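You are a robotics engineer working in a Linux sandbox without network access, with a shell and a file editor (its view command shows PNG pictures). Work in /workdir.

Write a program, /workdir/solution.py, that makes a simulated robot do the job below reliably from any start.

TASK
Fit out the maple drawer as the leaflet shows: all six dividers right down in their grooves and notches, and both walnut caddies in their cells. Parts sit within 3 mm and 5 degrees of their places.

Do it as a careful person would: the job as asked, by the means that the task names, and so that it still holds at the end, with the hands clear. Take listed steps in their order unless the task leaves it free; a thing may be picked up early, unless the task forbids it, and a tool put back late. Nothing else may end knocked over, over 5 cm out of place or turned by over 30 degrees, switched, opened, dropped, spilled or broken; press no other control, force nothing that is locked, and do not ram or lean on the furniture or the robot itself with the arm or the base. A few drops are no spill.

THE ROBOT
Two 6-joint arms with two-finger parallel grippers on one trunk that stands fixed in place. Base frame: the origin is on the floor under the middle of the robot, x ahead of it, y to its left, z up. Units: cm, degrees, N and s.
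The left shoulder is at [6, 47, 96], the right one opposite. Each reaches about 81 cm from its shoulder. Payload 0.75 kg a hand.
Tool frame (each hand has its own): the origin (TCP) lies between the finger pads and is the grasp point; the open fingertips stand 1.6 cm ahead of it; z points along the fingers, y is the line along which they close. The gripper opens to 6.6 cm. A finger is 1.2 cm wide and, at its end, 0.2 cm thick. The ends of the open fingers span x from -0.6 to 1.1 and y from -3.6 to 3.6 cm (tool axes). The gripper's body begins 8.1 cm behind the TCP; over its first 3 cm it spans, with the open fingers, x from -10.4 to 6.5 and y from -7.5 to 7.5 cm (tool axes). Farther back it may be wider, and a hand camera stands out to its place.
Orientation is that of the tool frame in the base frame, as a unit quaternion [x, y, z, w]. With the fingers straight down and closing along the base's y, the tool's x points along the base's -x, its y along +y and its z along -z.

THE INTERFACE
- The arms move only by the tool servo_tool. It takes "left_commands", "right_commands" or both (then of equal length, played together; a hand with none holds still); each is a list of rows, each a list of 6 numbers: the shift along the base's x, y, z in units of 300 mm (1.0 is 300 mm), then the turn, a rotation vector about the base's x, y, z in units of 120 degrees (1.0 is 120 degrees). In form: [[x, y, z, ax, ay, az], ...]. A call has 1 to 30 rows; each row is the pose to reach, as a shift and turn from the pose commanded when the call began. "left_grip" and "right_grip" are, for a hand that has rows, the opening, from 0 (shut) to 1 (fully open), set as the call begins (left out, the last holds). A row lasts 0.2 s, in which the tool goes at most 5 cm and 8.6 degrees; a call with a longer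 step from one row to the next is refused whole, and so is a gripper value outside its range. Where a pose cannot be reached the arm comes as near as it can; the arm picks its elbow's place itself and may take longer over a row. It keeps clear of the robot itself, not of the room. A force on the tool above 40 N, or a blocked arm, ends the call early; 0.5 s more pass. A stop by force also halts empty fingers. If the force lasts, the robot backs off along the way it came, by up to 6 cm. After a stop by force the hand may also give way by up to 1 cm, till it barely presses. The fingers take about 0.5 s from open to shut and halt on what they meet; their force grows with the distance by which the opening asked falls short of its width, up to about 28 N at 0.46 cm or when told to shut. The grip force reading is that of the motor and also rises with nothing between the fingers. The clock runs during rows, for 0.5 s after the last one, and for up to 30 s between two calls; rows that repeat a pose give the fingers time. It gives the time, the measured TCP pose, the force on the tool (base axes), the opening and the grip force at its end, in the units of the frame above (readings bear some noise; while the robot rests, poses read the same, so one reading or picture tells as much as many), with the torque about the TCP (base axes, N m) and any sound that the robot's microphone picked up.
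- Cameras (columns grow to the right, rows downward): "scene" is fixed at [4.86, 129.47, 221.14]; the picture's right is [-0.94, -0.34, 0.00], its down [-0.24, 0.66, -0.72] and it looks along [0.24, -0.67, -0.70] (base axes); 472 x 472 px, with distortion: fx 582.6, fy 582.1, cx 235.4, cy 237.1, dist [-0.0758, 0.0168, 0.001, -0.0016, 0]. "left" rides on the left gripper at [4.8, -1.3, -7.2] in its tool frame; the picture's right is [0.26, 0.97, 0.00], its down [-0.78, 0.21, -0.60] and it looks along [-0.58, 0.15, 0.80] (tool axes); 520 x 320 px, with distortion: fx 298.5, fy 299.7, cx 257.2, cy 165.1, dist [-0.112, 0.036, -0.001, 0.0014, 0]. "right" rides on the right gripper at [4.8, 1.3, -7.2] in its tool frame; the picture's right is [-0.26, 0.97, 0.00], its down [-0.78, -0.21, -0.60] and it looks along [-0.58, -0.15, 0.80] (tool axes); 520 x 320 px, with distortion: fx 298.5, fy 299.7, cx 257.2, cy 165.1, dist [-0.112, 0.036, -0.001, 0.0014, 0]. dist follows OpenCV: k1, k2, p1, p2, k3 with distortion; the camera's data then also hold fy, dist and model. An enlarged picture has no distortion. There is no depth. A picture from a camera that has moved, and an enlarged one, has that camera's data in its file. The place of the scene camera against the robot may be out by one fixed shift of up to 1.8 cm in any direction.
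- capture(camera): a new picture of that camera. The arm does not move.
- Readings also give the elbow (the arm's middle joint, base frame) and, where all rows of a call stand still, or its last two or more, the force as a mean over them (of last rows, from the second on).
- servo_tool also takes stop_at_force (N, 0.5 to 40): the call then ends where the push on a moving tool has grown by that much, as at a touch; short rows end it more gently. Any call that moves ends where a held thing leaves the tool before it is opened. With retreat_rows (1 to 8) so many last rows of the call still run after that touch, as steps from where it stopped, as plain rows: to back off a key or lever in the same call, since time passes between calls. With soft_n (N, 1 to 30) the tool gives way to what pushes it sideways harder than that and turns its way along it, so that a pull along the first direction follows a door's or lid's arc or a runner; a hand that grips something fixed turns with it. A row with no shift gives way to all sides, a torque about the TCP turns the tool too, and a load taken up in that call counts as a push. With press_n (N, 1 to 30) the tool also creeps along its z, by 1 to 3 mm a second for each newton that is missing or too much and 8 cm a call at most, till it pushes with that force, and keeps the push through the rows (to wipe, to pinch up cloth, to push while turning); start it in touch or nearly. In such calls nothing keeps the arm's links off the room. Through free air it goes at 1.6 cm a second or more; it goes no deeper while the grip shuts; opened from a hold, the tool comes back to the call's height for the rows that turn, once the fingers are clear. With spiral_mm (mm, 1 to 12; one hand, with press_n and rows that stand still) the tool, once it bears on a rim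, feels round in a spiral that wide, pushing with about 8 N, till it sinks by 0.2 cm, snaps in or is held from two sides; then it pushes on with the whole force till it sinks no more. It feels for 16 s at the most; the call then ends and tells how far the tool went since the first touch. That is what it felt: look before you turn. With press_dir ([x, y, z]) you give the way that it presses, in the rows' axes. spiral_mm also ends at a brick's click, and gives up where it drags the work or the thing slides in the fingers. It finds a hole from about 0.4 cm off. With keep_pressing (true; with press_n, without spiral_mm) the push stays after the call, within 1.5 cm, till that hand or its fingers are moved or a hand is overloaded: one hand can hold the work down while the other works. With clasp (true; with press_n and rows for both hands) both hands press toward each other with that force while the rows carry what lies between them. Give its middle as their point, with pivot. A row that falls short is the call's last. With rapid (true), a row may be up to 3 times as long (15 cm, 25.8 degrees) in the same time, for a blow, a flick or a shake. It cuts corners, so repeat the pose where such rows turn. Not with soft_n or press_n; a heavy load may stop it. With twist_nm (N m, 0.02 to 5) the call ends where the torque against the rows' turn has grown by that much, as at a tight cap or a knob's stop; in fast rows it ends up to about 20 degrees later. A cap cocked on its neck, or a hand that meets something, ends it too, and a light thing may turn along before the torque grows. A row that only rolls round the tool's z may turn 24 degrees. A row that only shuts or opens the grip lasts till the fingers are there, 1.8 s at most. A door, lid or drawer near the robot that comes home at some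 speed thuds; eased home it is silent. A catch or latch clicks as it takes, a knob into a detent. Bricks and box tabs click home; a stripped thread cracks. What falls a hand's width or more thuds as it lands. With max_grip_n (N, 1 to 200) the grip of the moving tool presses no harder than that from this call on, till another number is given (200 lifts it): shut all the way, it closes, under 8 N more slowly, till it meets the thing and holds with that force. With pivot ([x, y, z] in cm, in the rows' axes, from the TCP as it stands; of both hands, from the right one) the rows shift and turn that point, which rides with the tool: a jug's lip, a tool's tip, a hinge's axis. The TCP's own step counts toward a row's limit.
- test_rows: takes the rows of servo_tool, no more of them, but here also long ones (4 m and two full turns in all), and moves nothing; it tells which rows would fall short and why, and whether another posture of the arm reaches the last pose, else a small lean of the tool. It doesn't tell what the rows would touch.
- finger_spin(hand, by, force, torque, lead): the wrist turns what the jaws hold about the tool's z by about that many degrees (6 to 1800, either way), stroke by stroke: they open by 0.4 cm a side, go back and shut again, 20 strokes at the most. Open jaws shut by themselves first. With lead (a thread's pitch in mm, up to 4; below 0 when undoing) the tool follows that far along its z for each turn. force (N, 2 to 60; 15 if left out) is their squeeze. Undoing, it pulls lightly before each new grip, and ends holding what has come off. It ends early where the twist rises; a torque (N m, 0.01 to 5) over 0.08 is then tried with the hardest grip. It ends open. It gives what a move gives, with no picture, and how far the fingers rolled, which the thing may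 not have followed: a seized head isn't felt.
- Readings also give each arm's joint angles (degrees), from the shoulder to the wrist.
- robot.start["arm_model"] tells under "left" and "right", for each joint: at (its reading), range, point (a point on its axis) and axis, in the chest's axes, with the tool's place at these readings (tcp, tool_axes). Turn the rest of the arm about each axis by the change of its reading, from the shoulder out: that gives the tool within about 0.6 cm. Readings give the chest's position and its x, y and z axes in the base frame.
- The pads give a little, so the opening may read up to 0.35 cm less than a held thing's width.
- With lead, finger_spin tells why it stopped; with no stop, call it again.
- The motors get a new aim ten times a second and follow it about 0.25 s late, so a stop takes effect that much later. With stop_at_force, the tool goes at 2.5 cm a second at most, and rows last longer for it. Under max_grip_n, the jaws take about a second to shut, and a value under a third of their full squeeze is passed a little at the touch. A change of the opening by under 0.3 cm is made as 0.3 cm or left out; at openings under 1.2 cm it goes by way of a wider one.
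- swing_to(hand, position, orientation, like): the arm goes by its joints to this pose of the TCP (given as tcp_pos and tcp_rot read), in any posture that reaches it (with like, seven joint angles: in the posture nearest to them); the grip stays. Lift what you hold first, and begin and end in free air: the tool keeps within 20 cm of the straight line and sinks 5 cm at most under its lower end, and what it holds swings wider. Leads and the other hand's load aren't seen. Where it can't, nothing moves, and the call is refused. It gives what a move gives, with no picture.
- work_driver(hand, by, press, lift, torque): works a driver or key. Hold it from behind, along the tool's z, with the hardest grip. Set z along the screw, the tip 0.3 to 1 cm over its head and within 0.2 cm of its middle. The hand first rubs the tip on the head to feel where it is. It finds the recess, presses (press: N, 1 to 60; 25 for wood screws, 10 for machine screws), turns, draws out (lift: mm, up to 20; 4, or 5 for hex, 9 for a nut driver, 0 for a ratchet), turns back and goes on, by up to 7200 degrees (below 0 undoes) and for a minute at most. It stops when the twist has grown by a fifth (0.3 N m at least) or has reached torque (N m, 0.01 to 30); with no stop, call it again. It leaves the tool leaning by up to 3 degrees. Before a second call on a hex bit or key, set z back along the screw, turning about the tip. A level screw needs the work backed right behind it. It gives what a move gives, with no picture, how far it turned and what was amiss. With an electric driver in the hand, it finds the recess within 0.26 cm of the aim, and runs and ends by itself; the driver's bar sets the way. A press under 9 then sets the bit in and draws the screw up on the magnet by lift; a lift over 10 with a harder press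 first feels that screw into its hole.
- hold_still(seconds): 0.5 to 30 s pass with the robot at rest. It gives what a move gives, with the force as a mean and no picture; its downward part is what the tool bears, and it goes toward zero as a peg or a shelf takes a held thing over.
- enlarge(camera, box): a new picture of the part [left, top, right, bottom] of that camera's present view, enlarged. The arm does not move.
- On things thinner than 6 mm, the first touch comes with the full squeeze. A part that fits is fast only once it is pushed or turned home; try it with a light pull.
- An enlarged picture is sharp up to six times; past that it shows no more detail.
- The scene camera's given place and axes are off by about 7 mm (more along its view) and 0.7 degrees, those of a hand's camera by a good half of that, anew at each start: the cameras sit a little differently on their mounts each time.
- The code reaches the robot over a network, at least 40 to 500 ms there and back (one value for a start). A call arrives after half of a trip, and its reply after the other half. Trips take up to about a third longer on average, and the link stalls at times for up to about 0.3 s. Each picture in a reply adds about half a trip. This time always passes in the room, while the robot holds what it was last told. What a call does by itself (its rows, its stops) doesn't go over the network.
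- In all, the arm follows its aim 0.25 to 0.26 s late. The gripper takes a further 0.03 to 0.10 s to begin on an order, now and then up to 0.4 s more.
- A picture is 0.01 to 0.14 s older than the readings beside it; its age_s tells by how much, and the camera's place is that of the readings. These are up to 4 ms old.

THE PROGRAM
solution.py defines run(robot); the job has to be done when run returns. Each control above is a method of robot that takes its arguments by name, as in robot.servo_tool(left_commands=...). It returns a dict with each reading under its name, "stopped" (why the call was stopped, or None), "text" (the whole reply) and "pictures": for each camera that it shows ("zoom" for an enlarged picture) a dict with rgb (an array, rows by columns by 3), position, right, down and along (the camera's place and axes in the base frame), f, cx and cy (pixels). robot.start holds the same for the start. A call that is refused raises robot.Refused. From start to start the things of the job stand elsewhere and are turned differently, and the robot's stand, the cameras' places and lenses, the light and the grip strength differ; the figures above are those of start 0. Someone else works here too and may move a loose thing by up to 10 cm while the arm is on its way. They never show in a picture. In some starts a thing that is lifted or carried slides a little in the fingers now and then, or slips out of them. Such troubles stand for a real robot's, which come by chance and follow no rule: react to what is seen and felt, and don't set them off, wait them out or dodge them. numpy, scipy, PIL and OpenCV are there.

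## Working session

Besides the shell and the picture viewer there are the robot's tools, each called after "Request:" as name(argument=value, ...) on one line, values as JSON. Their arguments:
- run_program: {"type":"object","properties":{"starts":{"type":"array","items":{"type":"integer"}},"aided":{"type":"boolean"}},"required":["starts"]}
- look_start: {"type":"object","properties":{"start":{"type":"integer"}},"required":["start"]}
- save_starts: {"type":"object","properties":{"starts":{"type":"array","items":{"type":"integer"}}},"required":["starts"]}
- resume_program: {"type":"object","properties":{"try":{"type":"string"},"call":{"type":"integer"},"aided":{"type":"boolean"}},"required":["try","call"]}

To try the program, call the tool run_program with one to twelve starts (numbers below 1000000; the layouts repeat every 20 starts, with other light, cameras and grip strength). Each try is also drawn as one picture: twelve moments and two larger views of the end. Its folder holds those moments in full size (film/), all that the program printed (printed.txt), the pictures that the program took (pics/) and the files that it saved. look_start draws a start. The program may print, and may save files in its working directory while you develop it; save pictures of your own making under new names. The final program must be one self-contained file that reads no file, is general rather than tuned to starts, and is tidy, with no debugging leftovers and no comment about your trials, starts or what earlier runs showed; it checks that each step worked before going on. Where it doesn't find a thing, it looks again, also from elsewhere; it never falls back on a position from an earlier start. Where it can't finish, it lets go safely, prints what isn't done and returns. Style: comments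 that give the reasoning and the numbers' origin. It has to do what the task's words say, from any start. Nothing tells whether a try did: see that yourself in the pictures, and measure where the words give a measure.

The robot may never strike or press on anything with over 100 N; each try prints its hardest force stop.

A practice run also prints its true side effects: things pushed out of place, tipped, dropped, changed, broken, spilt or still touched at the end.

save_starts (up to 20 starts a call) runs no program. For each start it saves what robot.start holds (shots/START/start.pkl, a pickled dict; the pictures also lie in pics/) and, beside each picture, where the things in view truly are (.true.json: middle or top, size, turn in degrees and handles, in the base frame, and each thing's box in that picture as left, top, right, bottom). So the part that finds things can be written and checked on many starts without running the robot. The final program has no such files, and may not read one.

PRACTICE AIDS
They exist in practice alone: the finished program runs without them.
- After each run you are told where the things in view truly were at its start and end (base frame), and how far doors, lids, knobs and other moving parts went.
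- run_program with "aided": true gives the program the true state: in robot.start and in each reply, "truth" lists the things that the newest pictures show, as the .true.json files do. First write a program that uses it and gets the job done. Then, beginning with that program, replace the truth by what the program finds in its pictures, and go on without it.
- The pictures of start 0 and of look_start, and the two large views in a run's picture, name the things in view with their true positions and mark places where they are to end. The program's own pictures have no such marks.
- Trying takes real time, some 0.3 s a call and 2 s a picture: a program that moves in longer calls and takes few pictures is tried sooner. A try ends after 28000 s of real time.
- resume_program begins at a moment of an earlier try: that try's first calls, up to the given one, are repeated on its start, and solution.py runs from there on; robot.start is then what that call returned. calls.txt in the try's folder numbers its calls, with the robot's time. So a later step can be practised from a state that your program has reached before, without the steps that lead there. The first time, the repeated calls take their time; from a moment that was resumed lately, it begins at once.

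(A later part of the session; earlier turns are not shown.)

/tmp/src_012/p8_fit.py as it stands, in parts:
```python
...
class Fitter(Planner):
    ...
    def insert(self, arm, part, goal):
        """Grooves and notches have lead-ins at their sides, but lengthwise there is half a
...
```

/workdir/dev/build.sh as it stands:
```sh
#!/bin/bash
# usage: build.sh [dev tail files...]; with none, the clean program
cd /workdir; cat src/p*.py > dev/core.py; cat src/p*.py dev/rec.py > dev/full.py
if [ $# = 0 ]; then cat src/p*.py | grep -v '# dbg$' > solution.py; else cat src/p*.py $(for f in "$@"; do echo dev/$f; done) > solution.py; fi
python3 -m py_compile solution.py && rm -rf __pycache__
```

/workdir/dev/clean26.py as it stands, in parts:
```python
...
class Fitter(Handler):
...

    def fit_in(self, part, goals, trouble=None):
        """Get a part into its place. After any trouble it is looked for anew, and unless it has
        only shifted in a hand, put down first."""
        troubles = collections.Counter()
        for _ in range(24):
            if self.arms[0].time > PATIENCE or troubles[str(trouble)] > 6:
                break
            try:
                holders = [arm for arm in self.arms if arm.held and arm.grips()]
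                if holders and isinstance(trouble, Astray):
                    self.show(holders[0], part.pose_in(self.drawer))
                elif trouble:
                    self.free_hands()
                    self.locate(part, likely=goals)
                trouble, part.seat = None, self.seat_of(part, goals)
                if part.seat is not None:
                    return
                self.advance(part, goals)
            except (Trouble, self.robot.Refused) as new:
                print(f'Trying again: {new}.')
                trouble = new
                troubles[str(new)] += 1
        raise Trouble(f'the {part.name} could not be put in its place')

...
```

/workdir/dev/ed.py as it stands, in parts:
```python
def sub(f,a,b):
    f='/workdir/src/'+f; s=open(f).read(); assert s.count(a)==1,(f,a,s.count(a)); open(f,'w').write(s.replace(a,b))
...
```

```bash
cd /workdir; cat src/p3_vision.py src/p4_arm.py | grep -v '# dbg$' | head -330
```

```text
# ---------------------------------------------------------------- pictures

SHADE = 0.12    # wood grows redder in the shade: log red/green by this much of log brightness


def grown(mask, pixels):
    return cv2.dilate(mask.astype(np.uint8), np.ones((2 * pixels + 1,) * 2, np.uint8)) > 0


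class View:
    """A pinhole camera that rides on a frame, with the pixels that the robot hides."""

    def __init__(self, frame, mount, f, centre, size):
        self.frame, self.mount, self.f, self.centre = frame, mount, f, np.array(centre)
        self.size = np.array(size)
        self.hidden = np.zeros(size[::-1], bool)
        self.refresh()

    def refresh(self):
        self.T = self.frame.pose() @ self.mount

    def pin(self, frame):
        """Tie the view to a frame that stays, as its camera moves on."""
        self.frame, self.mount = frame, inv(frame.pose()) @ self.T
        return self

    def project(self, points):
        C = apply(inv(self.T), points)
        return C[..., :2] / np.maximum(C[..., 2:], 0.1) * self.f + self.centre, C[..., 2]

    def pixel_size(self, point):
        return norm(point - self.T[:3, 3]) / self.f

    def rays(self, pixels):
        return np.c_[(pixels - self.centre) / self.f, np.ones(len(pixels))] @ self.T[:3, :3].T

    def outline(self, points):
        """The pixels that the hull of these points covers."""
        mask = np.zeros(self.hidden.shape, np.uint8)
        cv2.fillConvexPoly(mask, cv2.convexHull(self.project(points)[0].round().astype(np.int32)), 1)
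        return mask > 0

    def discs(self, balls, extra=0.0):
        """The pixels that balls [x, y, z, radius] cover."""
        mask = np.zeros(self.hidden.shape, np.uint8)
        for pixel, depth, radius in zip(*self.project(balls[:, :3]), balls[:, 3] + extra):
            if depth > radius:
                cv2.circle(mask, tuple(map(int, pixel)), int(1.15 * self.f * radius / depth), 1, -1)
        return mask > 0

    def develop(self, rgb):
        """Take a picture in and sort its pixels by colour. The light differs, so colours
        are taken against the pale wood that fills most of any picture of the table."""
        self.rgb = cv2.GaussianBlur(rgb.astype(np.float32), (0, 0), 0.7)
        log = np.log(self.rgb + 4)
        light, red, yellow = log.mean(2), log[..., 0] - log[..., 1], log[..., 1] - log[..., 2]
        wood = (light >= np.percentile(light, 55)) & (abs(yellow - 0.3) < 0.2) & (abs(red - 0.13) < 0.15)
        wood |= not wood.any()
        light, red, yellow = (a - np.median(a[wood]) for a in (light, red, yellow))
        tint = red + SHADE * light
        self.colours = {'cherry': np.clip((tint - 0.11) / 0.1, 0, 1) * (yellow > -0.15),
                        'walnut': np.clip(np.min([-0.45 - light, 4 * (red - yellow - 0.04), 5 * (0.15 - tint),
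                                                  4 * (red + 0.08), 4 * (yellow + 0.32)], 0) / 0.25, 0, 1),
                        'paper': (yellow < -0.13) & (light > -0.7) & (abs(red + 0.1) < 0.15)}
        self.colours['walnut'][light < -1.9] = 1        # the inside of a caddy shows no colour
        grey = (light < -0.45) & (red < 0.03) & (yellow < -0.06) | (light < 0) & (red < -0.1) & (yellow < -0.2)
        self.grey = cv2.morphologyEx(grey.astype(np.uint8), cv2.MORPH_OPEN, np.ones((3, 3), np.uint8)) > 0


def cast(bodies, origin, rays):
    """For each ray the distance (in lengths of the ray), body and normal that it first meets."""
    every = np.arange(len(rays))
    far, which, normal = np.full(len(rays), 1e3), np.full(len(rays), -1), np.zeros((len(rays), 3))
    for k, body in enumerate(bodies):
        T = body.pose()
        local = rays @ T[:3, :3] + 1e-9
        t = (body.shape.boxes[:, :, None] - apply(inv(T), origin)) / local
        entry = t.min(1)
        near = entry.max(2)
        near[(near > t.max(1).min(2)) | (near < 0)] = np.inf
        box = near.argmin(0)
        hit = near[box, every] < far
        axis = entry[box, every].argmax(1)
        far[hit], which[hit] = near[box, every][hit], k
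        normal[hit] = (T[:3, :3].T[axis] * -np.sign(local[every, axis])[:, None])[hit]
    return far, which, normal


class Edges:
    """Points on the edges of the wanted bodies that a view should show, some pixels apart."""

    def __init__(self, view, bodies, wanted, spacing=6):
        view.refresh()
        found = [self._points(view, body, spacing) for body in wanted]
        self.owner = np.repeat(np.arange(len(wanted)), [len(f[0]) for f in found])
        self.pixel, self.depth, self.across, self.slope, self.edge = map(np.concatenate, zip(*found))
        self.edge = self.edge * len(wanted) + self.owner
        self._keep(cast(bodies, view.T[:3, 3], view.rays(self.pixel))[0] > self.depth - 0.06)

    def _keep(self, which):
        for name, values in vars(self).items():
            setattr(self, name, values[which])

    @staticmethod
    def _points(view, body, spacing):
        T, shape = body.pose(), body.shape
        pixel, depth = view.project(apply(T, shape.points))
        inside = (depth > 1.5) & (pixel > 3).all(1) & (pixel < view.size - 4).all(1)
        advance = np.minimum(norm(np.diff(pixel, axis=0, prepend=pixel[:1])), spacing)
        advance[np.diff(shape.edge, prepend=-1) != 0] = spacing
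        keep = np.flatnonzero(inside & (np.diff(np.cumsum(advance) // spacing, prepend=-1) > 0))
        keep = keep[~view.hidden[tuple(pixel[keep].round().astype(int).T[::-1])]]
        points, pixel, depth = shape.points[keep], pixel[keep], depth[keep]
        along = unit(view.project(apply(T, points + 0.01 * shape.along[keep]))[0] - pixel)
        across = along[:, ::-1] * [-1, 1]
        # Pixels that the edge moves across itself for each component of a step of the body.
        inward = -(across * (pixel - view.centre)).sum(1) / view.f
        push = np.c_[across, inward] * (view.f / depth)[:, None] @ view.T[:3, :3].T @ T[:3, :3]
        return pixel, depth, across, np.c_[push, np.cross(points, push)], shape.edge[keep]

    def expect(self, view, bodies):
        """Drop the edges between flush faces, and note where the cherry begins (+1) or ends (-1)."""
        cherry = np.array([body.shape.wood == 'cherry' for body in bodies] + [False]) * 1
        sides = []
        for sign in (-1, 1):
            rays = view.rays(self.pixel + 1.3 * sign * self.across)
            far, which, normal = cast(bodies, view.T[:3, 3], rays)
            sides.append((which, normal, rays * far[:, None]))
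        (which0, normal0, hit0), (which1, normal1, hit1) = sides
        self.redder = cherry[which1] - cherry[which0]
        flush = ((normal0 * normal1).sum(1) >= 0.9) & (abs(((hit1 - hit0) * normal0).sum(1)) <= 0.1)
        self._keep((which0 != which1) | ~flush)

    def measure(self, view, reach):
        """Offsets and strengths (0 to 1) of the three best steps in the picture across each edge.
        Shadows decide which side is brighter, so a step may go either way. Only the tint is
        sure: it rises by about 0.2 into the cherry. In the dark, an edge counts for less."""
        offsets = np.arange(-reach - 2, reach + 2.1, 0.5)
        along = self.across[:, None, None, ::-1] * [1, -1] * np.array([[-2], [0], [2]])
        grid = self.pixel[:, None, None] + self.across[:, None, None] * offsets[:, None, None] + along
        u, v = grid.reshape(len(grid), -1, 2).astype(np.float32).transpose(2, 0, 1)
        colour = cv2.remap(view.rgb, u, v, cv2.INTER_CUBIC, borderMode=cv2.BORDER_REPLICATE)
        colour = colour.reshape(len(grid), -1, 3, 3).mean(2)
        hidden = cv2.remap(view.hidden.astype(np.uint8), u, v, cv2.INTER_NEAREST, borderValue=1)
        hidden = hidden.reshape(len(grid), -1, 3).any(2)[:, 2:-2]
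        self.count = np.minimum(colour.mean((1, 2)) / 60, 1)
        rise = colour[:, 2:] - colour[:, :-2]
        ratio = rise / (cv2.blur(colour, (13, 1))[:, 1:-1] + 20)
        light, red = ratio.mean(2), ratio[..., 0] - ratio[..., 1]
        tint = 4.5 * cv2.blur(red + SHADE * light, (9, 1))[:, 1:-1]       # its change over 4.5 px
        suits = np.where(self.redder[:, None], np.clip(self.redder[:, None] * tint / 0.12, 0.1, 1), 1)
        score = (light ** 2 + (2 * red) ** 2) / 0.14 ** 2       # 1 for an edge of average contrast
        peak = score[:, 1:-1]
        peak = peak * suits * ((peak > score[:, :-2]) & (peak >= score[:, 2:]) & ~hidden)
        i, j = np.arange(len(grid))[:, None], np.argsort(-peak, 1)[:, :3]
        a, b, c = (norm(rise)[i, j + k] for k in range(3))
        fine = np.clip(0.25 * (a - c) / np.minimum(a - 2 * b + c, -1e-6), -0.75, 0.75)
        return offsets[j + 2] + fine, np.minimum(peak, suits)[i, j]

    def precision(self, view):
        """Weight of each point: 0.5 px of noise of its own, and an error that it shares
        with its whole edge, 0.25 px from blur and 0.15 mm from the model."""
        _, edge, count = np.unique(self.edge, return_inverse=True, return_counts=True)
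        return 1 / (0.5 ** 2 + count[edge] / 2 * (0.25 ** 2 + (0.015 * view.f / self.depth) ** 2))


def fit_edges(belief, views, bodies, wanted):
    """Find the tentative correction that lays the model's edges on those in the pictures. Gives
    its information, and the numbers of edge points found and expected, by view and body."""
    for reach in (10, 5, 2.5):
        terms = []
        for v, view in enumerate(views):
            edges = Edges(view, bodies, wanted)
            edges.expect(view, bodies)
            if len(edges.owner) >= 10:
                J = np.zeros((len(edges.owner), len(belief.x)))
                for k, body in enumerate(wanted):
                    J[edges.owner == k] = edges.slope[edges.owner == k] @ body.motion_against(view.frame)
                terms.append((J, *edges.measure(view, reach), edges.precision(view), edges.count,
                              v * len(wanted) + edges.owner))
        if not terms:
            return np.zeros_like(belief.P), *np.zeros((2, len(views), len(wanted)))
        J, offsets, strengths, precision, count, owner = map(np.concatenate, zip(*terms))
        window = np.minimum(reach, 2 + 3 * np.sqrt(abs((J @ belief.P * J).sum(1))))
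        offsets = offsets + (J @ belief.x)[:, None]
        for narrowing in 0.75 ** np.arange(7):
            width = np.maximum(0.9, 0.75 * window * narrowing)
            miss = (offsets - (J @ belief.x)[:, None]) / width[:, None]
            weights = strengths * np.exp(-0.5 * miss ** 2)
            weights /= weights.sum(1, keepdims=True) + 0.15      # the rest: no edge is the right one
            trust = J.T * (precision * (0.9 / width))
            H = trust * weights.sum(1) @ J
            belief.x = belief.solve(H, trust @ (weights * offsets).sum(1))
    return H, *(np.bincount(owner, w, len(views) * len(wanted)).reshape(len(views), -1)
                for w in (count * weights.sum(1), count))


BOX_EDGES = np.array([(i, i | bit) for i in range(8) for bit in (1, 2, 4) if not i & bit])


def covered(view, sums, corners):
    """Sum of a map over the outline of each of many boxes; sums runs along the map's rows."""
    pixel = view.project(corners)[0].astype(np.float32)
    top, bottom = (np.clip(a, 0, view.size[1] - 1) for a in (pixel[..., 1].min(1), pixel[..., 1].max(1)))
    rows = top[:, None] + np.outer(bottom - top, np.arange(0.5, 20, dtype=np.float32) / 20)
    a, b = pixel[:, None, BOX_EDGES[:, 0]], pixel[:, None, BOX_EDGES[:, 1]]
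    t = (rows[..., None] - a[..., 1]) / (b[..., 1] - a[..., 1] + 1e-4)
    column, crosses = a[..., 0] + t * (b[..., 0] - a[..., 0]), (t >= 0) & (t <= 1)
    left, right = np.where(crosses, column, 1e4).min(2), np.where(crosses, column, -1).max(2)
    left, right = (np.clip(c + 0.5, 0, view.size[0]).astype(int) for c in (np.minimum(left, right), right))
    rows = rows.round().astype(int)
    return (sums[rows, right] - sums[rows, left]).mean(1) * (bottom - top)


def search(looks, T, boxes, doubt, tries, rng):
    """The pose round T, drawn from the covariance doubt, that lays the boxes riding on it on most
    evidence in the looks (view, evidence). The best draws are varied less and less."""
    looks = [(view, np.pad(np.cumsum(evidence, 1), ((0, 0), (1, 0))) * view.pixel_size(T[:3, 3]) ** 2)
             for view, evidence in looks]
    values, vectors = np.linalg.eigh(doubt)
    root = vectors * np.sqrt(abs(values))
    draws = np.r_[np.zeros((1, 6)), 1.3 * rng.normal(size=(tries, 6))]
    for width in (0.5, 0.3, 0.2, 0.12, 0.07, 0.04, 0.02, 0):
        draws = draws.clip(-3.2, 3.2)
        steps = draws @ root.T
        R = Rotation.from_euler('xyz', steps[:, 3:]).as_matrix()
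        score = sum(covered(view, sums, apply(T, corners @ R.transpose(0, 2, 1) + steps[:, None, :3]))
                    for corners in boxes for view, sums in looks)
        best = np.argsort(0.002 * abs(score.max()) * (draws ** 2).sum(1) - score)[:25]
        draws = np.r_[draws[best], np.repeat(draws[best], 16, 0) + width * rng.normal(size=(400, 6))]
    return T @ pose(R[best[0]], steps[best[0], :3])


# ---------------------------------------------------------------- the arms

JOINTS = [0, 1, 3, 4, 5, 6]             # the readings list a third joint that never moves
DOWN = np.diag([-1.0, 1.0, -1.0])       # fingers down, closing along y
OPEN = 6.6

# Outline of the open +y finger as its camera sees it, in tool axes: upper edge, the tip's
# two corners, lower edge. Triangulated from the two hand cameras.
FINGER = np.array([[1.69, 4.82, -2.0], [0.95, 3.33, 1.6], [-0.03, 3.28, 1.48], [-1.23, 3.6, -2.0]])


def finger_balls(opening):
    """Balls [x, y, z, radius] in tool axes that fill the fingers; they taper as FINGER does."""
    balls = []
    for back in (0.3, 1.0, 1.9, 3.0, 4.4, 6.2, 8.2):
        radius = max(0.3, 0.1 + 0.21 * back)
        for x in (-0.05 - 0.33 * back + radius, 0.95 + 0.2 * back - radius):
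            balls += [[x, side * (opening / 2 + radius), 1.6 - back, radius] for side in (-1, 1)]
    return np.array(balls)


# The rest of the hand, as the other hand's camera shows it: the fingers' rail, the housing
# and its bracket, the camera on either side, motor and wrist.
HAND_BALLS = np.array([[0.6, y, -10.0, 2.6] for y in (-5, 0, 5)] + [[-8.0, 0, -10.8, 3.2], [-4.0, 0, -12.0, 2.5]]
                      + [[5.3, y, -8.3, 1.5] for y in (-1.3, 1.3)] + [[0, 0, -14.5, 3.5], [0, 0, -20.0, 4.0]])


SHUN = 2.5      # the robot keeps its hands and arms about this far apart by its own rules


@functools.lru_cache(maxsize=64)
def hand_balls(opening, extra=0.0):
    return np.r_[finger_balls(opening), HAND_BALLS + [0, 0, 0, extra]]


class Linkage(Frame):
    """An arm's six joints from the shoulder on. What is uncertain is each joint's zero."""

    def __init__(self, belief, parent, model):
        super().__init__(belief, parent, None, np.full(6, 3 * DEG))
        points = np.array(model['point'])
        self.side = np.sign(model['axis'][0][Z])      # the left arm counts three joints backward
        self.lengths = norm(np.diff([points[1], points[3], points[5], model['tcp']], axis=0))
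        upper = rot(Z, -self.side * model['at'][0] * DEG) @ (points[3] - points[1])
        self.crank = np.arctan2(upper[X], upper[Z]) - model['at'][1] * DEG     # the elbow is set off
        self.limits = np.array(model['range'])[JOINTS] * DEG
        self.q, self.zeros = np.zeros(6), np.zeros(6)

    def forward(self, q):
        """The tool's pose, and the axis of each joint and a point on it."""
        A = rot(Z, self.side * q[0])
        B = A @ rot(Y, q[1] + q[2] - np.pi / 2)
        C = B @ rot(X, self.side * q[3]) @ rot(Y, q[4])
        elbow = A @ rot(Y, q[1] + self.crank)[:, Z] * self.lengths[0]
        wrist = elbow + B[:, X] * self.lengths[1]
        T = pose(C @ rot(X, self.side * q[5]) @ rot(Y, np.pi / 2), wrist + C[:, X] * self.lengths[2])
        axes = np.array([self.side * A[:, Z], A[:, Y], A[:, Y], self.side * B[:, X], C[:, Y], self.side * C[:, X]])
        return T, axes, np.array([np.zeros(3), np.zeros(3), elbow, wrist, wrist, wrist])

    def backward(self, T):
        """Joint angles, elbow up, that put the tool at T; None where it is too far."""
        (a, b, c), R = self.lengths, T[:3, :3]
        wrist = T[:3, 3] - R[:, Z] * c
        far = norm(wrist)
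        if not 15 < far < a + b:
            return None
        heading = np.arctan2(wrist[Y], wrist[X])
        lean = np.arccos(wrist[Z] / far) - np.arccos((a * a + far * far - b * b) / (2 * a * far))
        bend = np.arccos((far * far - a * a - b * b) / (2 * a * b))
        M = (rot(Z, heading) @ rot(Y, lean + bend - np.pi / 2)).T @ R @ rot(Y, -np.pi / 2)
        return np.array([self.side * heading, lean - self.crank, bend + self.crank,
                         self.side * np.arctan2(M[1, 0], -M[2, 0]), np.arccos(np.clip(M[0, 0], -1, 1)),
                         self.side * np.arctan2(M[0, 1], M[0, 2])])

    def rates(self, q):
        """Shift and turn of the tool, in the shoulder's axes, for each joint's turn."""
        T, axes, points = self.forward(q)
        return np.c_[np.cross(axes, T[:3, 3] - points), axes].T

    def true_angles(self):
        return self.q + self.zeros + self.belief.x[self.slot]

    def settle(self):
        self.zeros = self.zeros + self.belief.x[self.slot]

    def own_pose(self):
        return self.forward(self.true_angles())[0]

    def own_motion(self):
        return adjoint(pose(self.own_pose()[:3, :3].T)) @ self.rates(self.true_angles())


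class Arm:
    """One arm, moved by its joints: rows are the poses of chosen joint angles, so that none
    can be out of reach. Angles q are those that the motors read."""

    WANDER = spread(0.04, 0.06)     # what the calibration leaves unexplained, anew in each posture
```

```bash
cd /workdir; python - <<'E'
import sys; sys.path.insert(0,'dev')
from ed import sub
sub('p9_job.py',"def fit_in(self, part, goals, trouble=None):","def fit_in(self, part, goals):")
sub('p9_job.py',"        troubles = collections.Counter()\n        for _ in range(24):","        trouble, troubles = None, collections.Counter()\n        for _ in range(24):")
E
dev/build.sh; python -m py_compile solution.py; wc -l solution.py; grep -n "dbg\|trial" solution.py; grep -n "troubles = " solution.py; cp solution.py dev/clean26.py; cp -r src /tmp/src_026; md5sum solution.py
```

```text
2032 solution.py
1965:        trouble, troubles = None, collections.Counter()
e67fb4e365f0da7d83493862cdce823c  solution.py
```

Request:
run_program(starts=[200,201,202,203,204,205,206,207,208,209,210,211], aided=false)

```text
start 200: the program ran to its end; ended at 974 s after 573 calls; force stops 0; side effects: none; picture: runs/026_start200/film.png
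truly, at the start (base frame, cm): four-notch divider middle [51.5, 21.0, 77.7], turned 0.0 degrees; long two-notch divider middle [51.5, 26.5, 77.7], turned 0.0 degrees; cross divider middle [51.5, -24.0, 77.7], turned 0.0 degrees; short divider middle [51.5, -35.0, 77.7], turned 0.0 degrees; walnut caddy middle [46.6, 38.0, 78.0], turned 57.0 degrees; cross divider middle [51.5, -29.5, 77.7], turned 0.0 degrees; short divider middle [51.5, -40.5, 77.7], turned 0.0 degrees; walnut caddy middle [62.0, 35.3, 78.0], turned -86.0 degrees; maple drawer middle [51.5, -1.5, 78.4], turned -90.0 degrees; drawer kit board middle [51.5, -1.5, 75.2], turned -90.0 degrees
truly, at the end (base frame, cm): four-notch divider middle [47.4, -1.6, 78.3], turned -90.0 degrees; long two-notch divider middle [57.6, -1.5, 78.3], turned -90.0 degrees; cross divider middle [51.5, 3.5, 78.3], turned 0.0 degrees; short divider middle [43.9, 8.6, 78.3], turned 0.0 degrees; walnut caddy middle [60.8, -11.9, 78.6], turned 90.0 degrees; cross divider middle [51.5, -6.6, 78.3], turned 0.0 degrees; short divider middle [44.0, -11.7, 78.3], turned 0.0 degrees; walnut caddy middle [60.8, 8.9, 78.6], turned -90.0 degrees
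The drawer is fitted out.

start 201: the program ran to its end; ended at 993 s after 566 calls; force stops 0; side effects: none; picture: runs/026_start201/film.png
truly, at the start (base frame, cm): four-notch divider middle [41.5, 21.0, 77.7], turned 0.0 degrees; long two-notch divider middle [41.5, 26.5, 77.7], turned 0.0 degrees; cross divider middle [41.5, -24.0, 77.7], turned 0.0 degrees; short divider middle [41.5, -35.0, 77.7], turned 0.0 degrees; walnut caddy middle [33.3, 36.6, 78.0], turned 150.0 degrees; cross divider middle [41.5, -29.5, 77.7], turned 0.0 degrees; short divider middle [41.5, -40.5, 77.7], turned 0.0 degrees; walnut caddy middle [57.2, 36.0, 78.0], turned -149.0 degrees; maple drawer middle [41.5, -1.5, 78.4], turned -90.0 degrees; drawer kit board middle [41.5, -1.5, 75.2], turned -90.0 degrees
truly, at the end (base frame, cm): four-notch divider middle [37.4, -1.5, 78.3], turned -90.0 degrees; long two-notch divider middle [47.6, -1.5, 78.3], turned 90.0 degrees; cross divider middle [41.5, 3.6, 78.3], turned 0.0 degrees; short divider middle [33.9, 8.7, 78.3], turned 0.0 degrees; walnut caddy middle [50.8, 9.0, 78.6], turned 90.0 degrees; cross divider middle [41.5, -6.6, 78.3], turned 0.0 degrees; short divider middle [33.9, -11.6, 78.3], turned 0.0 degrees; walnut caddy middle [50.9, -11.8, 78.6], turned 90.0 degrees; purple t-shirt middle [58.7, -60.8, 78.4], its own corners (two of the hem, then the upper outer ends) [[59.5, -70.2, 74.3], [56.9, -59.8, 74.2], [71.6, -68.9, 75.2], [52.8, -67.7, 74.1]], the middle of its top edge [61.9, -49.8, 74.5], 12% lying open; polishing cloth middle [59.9, 52.5, 76.6], its own corners [[65.7, 60.1, 74.4], [61.5, 50.5, 74.2], [50.4, 59.9, 74.4], [70.0, 47.7, 75.1]], 21% lying open
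The drawer is fitted out.

start 202: the program ran to its end; ended at 894 s after 551 calls; force stops 0; side effects: none; picture: runs/026_start202/film.png
truly, at the start (base frame, cm): four-notch divider middle [36.5, 31.0, 77.7], turned 0.0 degrees; long two-notch divider middle [36.5, 36.5, 77.7], turned 0.0 degrees; cross divider middle [36.5, -14.0, 77.7], turned 0.0 degrees; short divider middle [36.5, -25.0, 77.7], turned 0.0 degrees; walnut caddy middle [29.0, 50.1, 78.0], turned 70.0 degrees; cross divider middle [36.5, -19.5, 77.7], turned 0.0 degrees; short divider middle [36.5, -30.5, 77.7], turned 0.0 degrees; walnut caddy middle [41.0, 44.8, 78.0], turned 60.0 degrees; maple drawer middle [36.5, 8.5, 78.4], turned -90.0 degrees; drawer kit board middle [36.5, 8.5, 75.2], turned -90.0 degrees; drawer leaflet middle [69.5, 15.9, 87.3], turned -80.0 degrees
truly, at the end (base frame, cm): four-notch divider middle [32.4, 8.6, 78.3], turned -90.0 degrees; long two-notch divider middle [42.6, 8.5, 78.3], turned -90.0 degrees; cross divider middle [36.5, 13.6, 78.3], turned 0.0 degrees; short divider middle [29.0, 18.7, 78.3], turned 0.0 degrees; walnut caddy middle [45.7, 18.9, 78.6], turned 90.0 degrees; cross divider middle [36.5, 3.4, 78.3], turned 0.0 degrees; short divider middle [28.9, -1.6, 78.3], turned 0.0 degrees; walnut caddy middle [45.7, -1.7, 78.6], turned -90.0 degrees; purple t-shirt middle [53.7, -50.8, 78.4], its own corners (two of the hem, then the upper outer ends) [[54.5, -60.2, 74.3], [51.9, -49.8, 74.2], [66.6, -58.9, 75.2], [47.8, -57.7, 74.1]], the middle of its top edge [56.9, -39.8, 74.5], 12% lying open; polishing cloth middle [54.9, 62.5, 76.6], its own corners [[60.7, 70.1, 74.4], [56.5, 60.5, 74.2], [45.4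, 69.9, 74.4], [65.0, 57.7, 75.1]], 21% lying open
The drawer is fitted out.

start 203: the program ran to its end; ended at 1639 s after 668 calls; force stops 0; side effects: none; picture: runs/026_start203/film.png
truly, at the start (base frame, cm): four-notch divider middle [41.5, 21.0, 77.7], turned 0.0 degrees; long two-notch divider middle [41.5, 26.5, 77.7], turned 0.0 degrees; cross divider middle [41.5, -24.0, 77.7], turned 0.0 degrees; short divider middle [41.5, -35.0, 77.7], turned 0.0 degrees; walnut caddy middle [30.7, 36.8, 78.0], turned -89.0 degrees; cross divider middle [41.5, -29.5, 77.7], turned 0.0 degrees; short divider middle [41.5, -40.5, 77.7], turned 0.0 degrees; walnut caddy middle [51.2, 39.7, 78.0], turned 47.0 degrees; maple drawer middle [41.5, -1.5, 78.4], turned -90.0 degrees; drawer kit board middle [41.5, -1.5, 75.2], turned -90.0 degrees
truly, at the end (base frame, cm): four-notch divider middle [37.4, -1.5, 78.3], turned -90.0 degrees; long two-notch divider middle [47.6, -1.5, 78.3], turned 90.0 degrees; cross divider middle [41.5, 3.5, 78.3], turned 0.0 degrees; short divider middle [33.9, 8.7, 78.3], turned 0.0 degrees; walnut caddy middle [50.8, 8.8, 78.6], turned 90.0 degrees; cross divider middle [41.5, -6.7, 78.3], turned 0.0 degrees; short divider middle [33.9, -11.7, 78.3], turned 0.0 degrees; walnut caddy middle [50.8, -11.9, 78.6], turned 90.0 degrees; purple t-shirt middle [58.7, -60.8, 78.4], its own corners (two of the hem, then the upper outer ends) [[59.5, -70.2, 74.3], [56.9, -59.8, 74.2], [71.6, -68.9, 75.2], [52.8, -67.7, 74.1]], the middle of its top edge [61.9, -49.8, 74.5], 12% lying open; polishing cloth middle [59.9, 52.5, 76.6], its own corners [[65.7, 60.1, 74.4], [61.5, 50.5, 74.2], [50.4, 59.9, 74.4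], [70.0, 47.7, 75.1]], 21% lying open
The right arm: stopped in row 11 (right hand): the held thing left the tool; the commanded pose is now the measured one
Trying again: the caddy has left the fingers.
Trying again: a caddy is nowhere to be seen.
Trying again: a caddy is nowhere to be seen.
The drawer is fitted out.

start 204: the program ran to its end; ended at 1051 s after 573 calls; force stops 0; side effects: none; picture: runs/026_start204/film.png
truly, at the start (base frame, cm): four-notch divider middle [36.5, 21.0, 77.7], turned 0.0 degrees; long two-notch divider middle [36.5, 26.5, 77.7], turned 0.0 degrees; cross divider middle [36.5, -24.0, 77.7], turned 0.0 degrees; short divider middle [36.5, -35.0, 77.7], turned 0.0 degrees; walnut caddy middle [39.0, 34.2, 78.0], turned -43.0 degrees; cross divider middle [36.5, -29.5, 77.7], turned 0.0 degrees; short divider middle [36.5, -40.5, 77.7], turned 0.0 degrees; walnut caddy middle [50.7, 34.8, 78.0], turned 121.0 degrees; maple drawer middle [36.5, -1.5, 78.4], turned -90.0 degrees; drawer kit board middle [36.5, -1.5, 75.2], turned -90.0 degrees; drawer leaflet middle [71.3, -11.5, 87.3], turned -69.0 degrees
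truly, at the end (base frame, cm): four-notch divider middle [32.4, -1.5, 78.3], turned -90.0 degrees; long two-notch divider middle [42.6, -1.5, 78.3], turned 90.0 degrees; cross divider middle [36.5, 3.6, 78.3], turned 0.0 degrees; short divider middle [28.9, 8.7, 78.3], turned 0.0 degrees; walnut caddy middle [45.7, 8.8, 78.6], turned -90.0 degrees; cross divider middle [36.5, -6.6, 78.3], turned 0.0 degrees; short divider middle [29.0, -11.7, 78.3], turned 0.0 degrees; walnut caddy middle [45.8, -11.8, 78.6], turned -90.0 degrees; purple t-shirt middle [53.7, -60.8, 78.4], its own corners (two of the hem, then the upper outer ends) [[54.5, -70.2, 74.3], [51.9, -59.8, 74.2], [66.6, -68.9, 75.2], [47.8, -67.7, 74.1]], the middle of its top edge [56.9, -49.8, 74.5], 12% lying open; polishing cloth middle [54.9, 52.5, 76.6], its own corners [[60.7, 60.1, 74.4], [56.5, 50.5, 74.2], [45.4, 59.9, 74.4], [65.0, 47.7, 75.1]], 21% lying open
The left arm: stopped in row 8 (left hand): the held thing left the tool; the commanded pose is now the measured one
Trying again: the two-notch divider has left the fingers.
The left arm: stopped in row 5 (left hand): the held thing left the tool; the commanded pose is now the measured one
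Trying again: the caddy has left the fingers.
The drawer is fitted out.

start 205: the program ran to its end; ended at 1016 s after 553 calls; force stops 0; side effects: none; picture: runs/026_start205/film.png
truly, at the start (base frame, cm): four-notch divider middle [36.5, 21.0, 77.7], turned 0.0 degrees; long two-notch divider middle [36.5, 26.5, 77.7], turned 0.0 degrees; cross divider middle [36.5, -24.0, 77.7], turned 0.0 degrees; short divider middle [36.5, -35.0, 77.7], turned 0.0 degrees; walnut caddy middle [29.6, 40.7, 78.0], turned 136.0 degrees; cross divider middle [36.5, -29.5, 77.7], turned 0.0 degrees; short divider middle [36.5, -40.5, 77.7], turned 0.0 degrees; walnut caddy middle [48.1, 34.7, 78.0], turned -179.0 degrees; maple drawer middle [36.5, -1.5, 78.4], turned -90.0 degrees; drawer kit board middle [36.5, -1.5, 75.2], turned -90.0 degrees; drawer leaflet middle [66.7, 6.7, 87.3], turned -95.0 degrees
truly, at the end (base frame, cm): four-notch divider middle [32.4, -1.5, 78.3], turned -90.0 degrees; long two-notch divider middle [42.6, -1.5, 78.3], turned 90.0 degrees; cross divider middle [36.5, 3.6, 78.3], turned 0.0 degrees; short divider middle [28.9, 8.7, 78.3], turned 0.0 degrees; walnut caddy middle [45.7, 8.9, 78.6], turned 90.0 degrees; cross divider middle [36.5, -6.6, 78.3], turned 0.0 degrees; short divider middle [28.9, -11.7, 78.3], turned 0.0 degrees; walnut caddy middle [45.7, -11.8, 78.6], turned 90.0 degrees; purple t-shirt middle [53.7, -60.8, 78.4], its own corners (two of the hem, then the upper outer ends) [[54.5, -70.2, 74.3], [51.9, -59.8, 74.2], [66.6, -68.9, 75.2], [47.8, -67.7, 74.1]], the middle of its top edge [56.9, -49.8, 74.5], 12% lying open; polishing cloth middle [54.9, 52.5, 76.6], its own corners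 [[60.7, 60.1, 74.4], [56.5, 50.5, 74.2], [45.4, 59.9, 74.4], [65.0, 47.7, 75.1]], 21% lying open
The left arm: stopped in row 9 (left hand): the held thing left the tool; the commanded pose is now the measured one
Trying again: the caddy has left the fingers.
The drawer is fitted out.

start 206: the program ran to its end; ended at 1156 s after 669 calls; force stops 0; side effects: none; picture: runs/026_start206/film.png
truly, at the start (base frame, cm): four-notch divider middle [36.5, 36.0, 77.7], turned 0.0 degrees; long two-notch divider middle [36.5, 41.5, 77.7], turned 0.0 degrees; cross divider middle [36.5, -9.0, 77.7], turned 0.0 degrees; short divider middle [36.5, -20.0, 77.7], turned 0.0 degrees; walnut caddy middle [30.1, 49.4, 78.0], turned 45.0 degrees; cross divider middle [36.5, -14.5, 77.7], turned 0.0 degrees; short divider middle [36.5, -25.5, 77.7], turned 0.0 degrees; walnut caddy middle [44.2, 54.5, 78.0], turned -80.0 degrees; maple drawer middle [36.5, 13.5, 78.4], turned -90.0 degrees; drawer kit board middle [36.5, 13.5, 75.2], turned -90.0 degrees; drawer leaflet middle [68.9, 8.3, 87.3], turned -97.0 degrees; polishing cloth middle [54.9, 67.5, 76.6], its own corners [[60.7, 75.1, 74.4], [56.5, 65.5, 74.2], [45.4, 74.9, 74.4], [65.0, 62.7, 75.1]], 21% lying open
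truly, at the end (base frame, cm): four-notch divider middle [32.3, 13.4, 78.3], turned -90.0 degrees; long two-notch divider middle [42.6, 13.5, 78.3], turned -90.0 degrees; cross divider middle [36.5, 18.6, 78.3], turned 0.0 degrees; short divider middle [28.9, 23.6, 78.3], turned 0.0 degrees; walnut caddy middle [45.8, 23.8, 78.6], turned 90.0 degrees; cross divider middle [36.5, 8.4, 78.3], turned 0.0 degrees; short divider middle [28.9, 3.3, 78.3], turned 0.0 degrees; walnut caddy middle [45.8, 3.2, 78.6], turned 90.0 degrees; purple t-shirt middle [53.7, -45.8, 78.4], its own corners (two of the hem, then the upper outer ends) [[54.5, -55.2, 74.3], [51.9, -44.8, 74.2], [66.6, -53.9, 75.2], [47.8, -52.7, 74.1]], the middle of its top edge [56.9, -34.8, 74.5], 12% lying open; polishing cloth middle [54.9, 67.5, 76.6], its own corners [[60.7, 75.1, 74.4], [56.5, 65.5, 74.2], [45.4, 74.9, 74.4], [65.0, 62.7, 75.1]], 21% lying open; maple drawer middle [36.5, 13.5, 78.4], turned -90.0 degrees
The left arm: stopped in row 6 (left hand): the held thing left the tool; the commanded pose is now the measured one
Trying again: the caddy has left the fingers.
The left arm: stopped in row 7 (left hand): the held thing left the tool; the commanded pose is now the measured one
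Trying again: the caddy has left the fingers.
The left arm: stopped in row 4 (left hand): the held thing left the tool; the commanded pose is now the measured one
Trying again: the caddy has left the fingers.
The left arm: left hand out of reach, approached as far as the arm can: row 20 (row 20: the arm would meet the robot's body; short by 0.6 cm and 3.0 degrees)
The left arm: left hand out of reach, approached as far as the arm can: row 3 (row 3: the arm would meet the robot's body; short by 0.5 cm and 2.0 degrees)
The left arm: left hand out of reach, approached as far as the arm can: row 2 (row 2: the arm would meet the robot's body; short by 0.3 cm and 1.0 degrees)
Trying again: the left arm found no free way.
The drawer is fitted out.

start 207: the program ran to its end; ended at 1191 s after 697 calls; force stops 0; side effects: none; picture: runs/026_start207/film.png
truly, at the start (base frame, cm): four-notch divider middle [41.5, 31.0, 77.7], turned 0.0 degrees; long two-notch divider middle [41.5, 36.5, 77.7], turned 0.0 degrees; cross divider middle [41.5, -14.0, 77.7], turned 0.0 degrees; short divider middle [41.5, -25.0, 77.7], turned 0.0 degrees; walnut caddy middle [34.8, 53.2, 77.9], turned 75.0 degrees; cross divider middle [41.5, -19.5, 77.7], turned 0.0 degrees; short divider middle [41.5, -30.5, 77.7], turned 0.0 degrees; walnut caddy middle [49.5, 48.6, 78.0], turned 16.0 degrees; maple drawer middle [41.5, 8.5, 78.4], turned -90.0 degrees; drawer kit board middle [41.5, 8.5, 75.2], turned -90.0 degrees; polishing cloth middle [59.9, 62.5, 76.6], its own corners [[65.7, 70.1, 74.4], [61.5, 60.5, 74.2], [50.4, 69.9, 74.4], [70.0, 57.7, 75.1]], 21% lying open; drawer leaflet middle [74.2, 4.2, 87.3], turned -93.0 degrees
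truly, at the end (base frame, cm): four-notch divider middle [37.4, 8.5, 78.3], turned -90.0 degrees; long two-notch divider middle [47.6, 8.5, 78.3], turned -90.0 degrees; cross divider middle [41.5, 13.5, 78.3], turned 0.0 degrees; short divider middle [34.0, 18.6, 78.3], turned 0.0 degrees; walnut caddy middle [50.9, 18.7, 78.6], turned 91.0 degrees; cross divider middle [41.5, 3.4, 78.3], turned 0.0 degrees; short divider middle [33.9, -1.7, 78.3], turned 0.0 degrees; walnut caddy middle [50.8, -1.9, 78.6], turned -90.0 degrees; purple t-shirt middle [58.7, -50.8, 78.4], its own corners (two of the hem, then the upper outer ends) [[59.5, -60.2, 74.3], [56.9, -49.8, 74.2], [71.6, -58.9, 75.2], [52.8, -57.7, 74.1]], the middle of its top edge [61.9, -39.8, 74.5], 12% lying open; polishing cloth middle [59.9, 62.5, 76.6], its own corners [[65.7, 70.1, 74.4], [61.5, 60.5, 74.2], [50.4, 69.9, 74.4], [70.0, 57.7, 75.1]], 21% lying open
The drawer is fitted out.

start 208: the program ran to its end; ended at 1087 s after 599 calls; force stops 0; side effects: none; picture: runs/026_start208/film.png
truly, at the start (base frame, cm): four-notch divider middle [36.5, 26.0, 77.7], turned 0.0 degrees; long two-notch divider middle [36.5, 31.5, 77.7], turned 0.0 degrees; cross divider middle [36.5, -19.0, 77.7], turned 0.0 degrees; short divider middle [36.5, -30.0, 77.7], turned 0.0 degrees; walnut caddy middle [30.3, 44.2, 78.0], turned -125.0 degrees; cross divider middle [36.5, -24.5, 77.7], turned 0.0 degrees; short divider middle [36.5, -35.5, 77.7], turned 0.0 degrees; walnut caddy middle [47.0, 39.8, 78.0], turned -5.0 degrees; maple drawer middle [36.5, 3.5, 78.4], turned -90.0 degrees; drawer kit board middle [36.5, 3.5, 75.2], turned -90.0 degrees
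truly, at the end (base frame, cm): four-notch divider middle [32.4, 3.5, 78.3], turned -90.0 degrees; long two-notch divider middle [42.6, 3.5, 78.3], turned -90.0 degrees; cross divider middle [36.5, 8.6, 78.3], turned 0.0 degrees; short divider middle [28.9, 13.6, 78.3], turned 0.0 degrees; walnut caddy middle [45.9, 13.9, 78.6], turned -91.0 degrees; cross divider middle [36.5, -1.7, 78.3], turned 0.0 degrees; short divider middle [28.9, -6.7, 78.3], turned 0.0 degrees; walnut caddy middle [45.7, -6.9, 78.6], turned -90.0 degrees; purple t-shirt middle [53.7, -55.8, 78.4], its own corners (two of the hem, then the upper outer ends) [[54.5, -65.2, 74.3], [51.9, -54.8, 74.2], [66.6, -63.9, 75.2], [47.8, -62.7, 74.1]], the middle of its top edge [56.9, -44.8, 74.5], 12% lying open; polishing cloth middle [54.9, 57.5, 76.6], its own corners [[60.7, 65.1, 74.4], [56.5, 55.5, 74.2], [45.4, 64.9, 74.4], [65.0, 52.7, 75.1]], 21% lying open
The left arm: stopped in row 10 (left hand): the force on the tool changed by as much as was asked; the commanded pose now lies on the row's line, as far along as the tool got
The drawer is fitted out.

start 209: the program ran to its end; ended at 1095 s after 568 calls; force stops 0; side effects: none; picture: runs/026_start209/film.png
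truly, at the start (base frame, cm): four-notch divider middle [41.5, 21.0, 77.7], turned 0.0 degrees; long two-notch divider middle [41.5, 26.5, 77.7], turned 0.0 degrees; cross divider middle [41.5, -24.0, 77.7], turned 0.0 degrees; short divider middle [41.5, -35.0, 77.7], turned 0.0 degrees; walnut caddy middle [31.9, 41.4, 78.0], turned -105.0 degrees; cross divider middle [41.5, -29.5, 77.7], turned 0.0 degrees; short divider middle [41.5, -40.5, 77.7], turned 0.0 degrees; walnut caddy middle [49.6, 39.9, 78.0], turned 95.0 degrees; maple drawer middle [41.5, -1.5, 78.4], turned -90.0 degrees; drawer kit board middle [41.5, -1.5, 75.2], turned -90.0 degrees
truly, at the end (base frame, cm): four-notch divider middle [37.3, -1.5, 78.3], turned -90.0 degrees; long two-notch divider middle [47.5, -1.5, 78.3], turned 90.0 degrees; cross divider middle [41.5, 3.6, 78.3], turned 0.0 degrees; short divider middle [33.9, 8.7, 78.3], turned 0.0 degrees; walnut caddy middle [50.8, 8.9, 78.6], turned 90.0 degrees; cross divider middle [41.5, -6.6, 78.3], turned 0.0 degrees; short divider middle [33.9, -11.7, 78.3], turned 0.0 degrees; walnut caddy middle [50.8, -11.8, 78.6], turned -90.0 degrees; purple t-shirt middle [58.7, -60.8, 78.4], its own corners (two of the hem, then the upper outer ends) [[59.5, -70.2, 74.3], [56.9, -59.8, 74.2], [71.6, -68.9, 75.2], [52.8, -67.7, 74.1]], the middle of its top edge [61.9, -49.8, 74.5], 12% lying open; polishing cloth middle [59.9, 52.5, 76.6], its own corners [[65.7, 60.1, 74.4], [61.5, 50.5, 74.2], [50.4, 59.9, 74.4], [70.0, 47.7, 75.1]], 21% lying open
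The drawer is fitted out.

start 210: the program ran to its end; ended at 984 s after 527 calls; force stops 0; side effects: none; picture: runs/026_start210/film.png
truly, at the start (base frame, cm): four-notch divider middle [36.5, 26.0, 77.7], turned 0.0 degrees; long two-notch divider middle [36.5, 31.5, 77.7], turned 0.0 degrees; cross divider middle [36.5, -19.0, 77.7], turned 0.0 degrees; short divider middle [36.5, -30.0, 77.7], turned 0.0 degrees; walnut caddy middle [28.5, 47.3, 78.0], turned -74.0 degrees; cross divider middle [36.5, -24.5, 77.7], turned 0.0 degrees; short divider middle [36.5, -35.5, 77.7], turned 0.0 degrees; walnut caddy middle [49.5, 42.6, 78.0], turned -117.0 degrees; maple drawer middle [36.5, 3.5, 78.4], turned -90.0 degrees; drawer kit board middle [36.5, 3.5, 75.2], turned -90.0 degrees; drawer leaflet middle [69.9, -7.1, 87.3], turned -99.0 degrees
truly, at the end (base frame, cm): four-notch divider middle [32.4, 3.5, 78.3], turned -90.0 degrees; long two-notch divider middle [42.6, 3.5, 78.3], turned -90.0 degrees; cross divider middle [36.5, 8.6, 78.3], turned 0.0 degrees; short divider middle [28.9, 13.7, 78.3], turned 0.0 degrees; walnut caddy middle [45.7, 13.8, 78.6], turned -90.0 degrees; cross divider middle [36.5, -1.6, 78.3], turned 0.0 degrees; short divider middle [28.9, -6.7, 78.3], turned 0.0 degrees; walnut caddy middle [45.7, -6.8, 78.6], turned 90.0 degrees; purple t-shirt middle [53.7, -55.8, 78.4], its own corners (two of the hem, then the upper outer ends) [[54.5, -65.2, 74.3], [51.9, -54.8, 74.2], [66.6, -63.9, 75.2], [47.8, -62.7, 74.1]], the middle of its top edge [56.9, -44.8, 74.5], 12% lying open; polishing cloth middle [54.9, 57.5, 76.6], its own corners [[60.7, 65.1, 74.4], [56.5, 55.5, 74.2], [45.4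, 64.9, 74.4], [65.0, 52.7, 75.1]], 21% lying open
The drawer is fitted out.

start 211: the program ran to its end; ended at 882 s after 520 calls; force stops 0; side effects: none; picture: runs/026_start211/film.png
truly, at the start (base frame, cm): four-notch divider middle [36.5, 16.0, 77.7], turned 0.0 degrees; long two-notch divider middle [36.5, 21.5, 77.7], turned 0.0 degrees; cross divider middle [36.5, -29.0, 77.7], turned 0.0 degrees; short divider middle [36.5, -40.0, 77.7], turned 0.0 degrees; walnut caddy middle [30.2, 33.9, 78.0], turned -71.0 degrees; cross divider middle [36.5, -34.5, 77.7], turned 0.0 degrees; short divider middle [36.5, -45.5, 77.7], turned 0.0 degrees; walnut caddy middle [41.9, 33.4, 78.0], turned 142.0 degrees; maple drawer middle [36.5, -6.5, 78.4], turned -90.0 degrees; drawer kit board middle [36.5, -6.5, 75.2], turned -90.0 degrees; drawer leaflet middle [70.1, -22.1, 87.3], turned -104.0 degrees
truly, at the end (base frame, cm): four-notch divider middle [32.4, -6.4, 78.3], turned -90.0 degrees; long two-notch divider middle [42.5, -6.4, 78.3], turned 90.0 degrees; cross divider middle [36.4, -1.3, 78.3], turned 0.0 degrees; short divider middle [28.9, 3.7, 78.3], turned 0.0 degrees; walnut caddy middle [45.8, 3.9, 78.6], turned 90.0 degrees; cross divider middle [36.5, -11.5, 78.3], turned 0.0 degrees; short divider middle [28.9, -16.6, 78.3], turned 0.0 degrees; walnut caddy middle [45.8, -16.7, 78.6], turned -90.0 degrees; polishing cloth middle [54.9, 47.5, 76.6], its own corners [[60.7, 55.1, 74.4], [56.5, 45.5, 74.2], [45.4, 54.9, 74.4], [65.0, 42.7, 75.1]], 21% lying open; purple t-shirt middle [53.7, -65.8, 78.4], its own corners (two of the hem, then the upper outer ends) [[54.5, -75.2, 74.3], [51.9, -64.8, 74.2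], [66.6, -73.9, 75.2], [47.8, -72.7, 74.1]], the middle of its top edge [56.9, -54.8, 74.5], 12% lying open
The drawer is fitted out.
```

```bash
cd /workdir; ls runs/026_start203; ls dev | tr '\n' ' '; cat start0/pics/000_scene.json | head -c 1500; echo; ls start0/pics shots/0 shots/0/pics 2>/dev/null
```

```text
calls.txt
film
film.png
pics
printed.txt
solution.py
MUJOCO_LOG.TXT b1.py base0.py build.sh cad.py clean21.py clean26.py core.py cover.py crop.py drop.py e1.py e10.py e2.py e3.py e4.py e5.py e6.py e7.py e8.py e8b.py e9.py ed.py ev.py ev2.py ev3.py ev4.py ev5.py ev6.py fix12.pkl fix3.pkl fix6.pkl full.py full17.py full18.py full19.py full20.py full22.py full23.py full24.py kin0.py kin1.py lag.pkl lk.py m1.py mont.py plot.py rec.py rp.py t1.py t10.py t11.py t12.py t13.py t14.py t15.py t16.py t17.py t18.py t19.py t2.py t20.py t21.py t22.py t23.py t24.py t25.py t26.py t27.py t28.py t29.py t3.py t30.py t31.py t32.py t33.py t34.py t35.py t36.py t37.py t38.py t39.py t4.py t40.py t41.py t42.py t43.py t44.py t45.py t46.py t5.py t50.py t51.py t6.py t7.py t8.py t9.py trec.py troute.py vis0.py {"position": [4.86, 129.47, 221.14], "right": [-0.9417, -0.3364, 0.0], "down": [-0.2351, 0.6581, -0.7153], "along": [0.2407, -0.6736, -0.6988], "f": 582.6, "cx": 235.4, "cy": 237.1, "fy": 582.1, "dist": [-0.0758, 0.0168, 0.001, -0.0016, 0], "model": "radial", "age_s": 0.021}
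shots/0:
pics
start.pkl

shots/0/pics:
000_left.json
000_left.png
000_left.true.json
000_right.json
000_right.png
000_right.true.json
000_scene.json
000_scene.png
000_scene.true.json

start0/pics:
000_left.json
000_left.png
000_right.json
000_right.png
000_scene.json
000_scene.png
```

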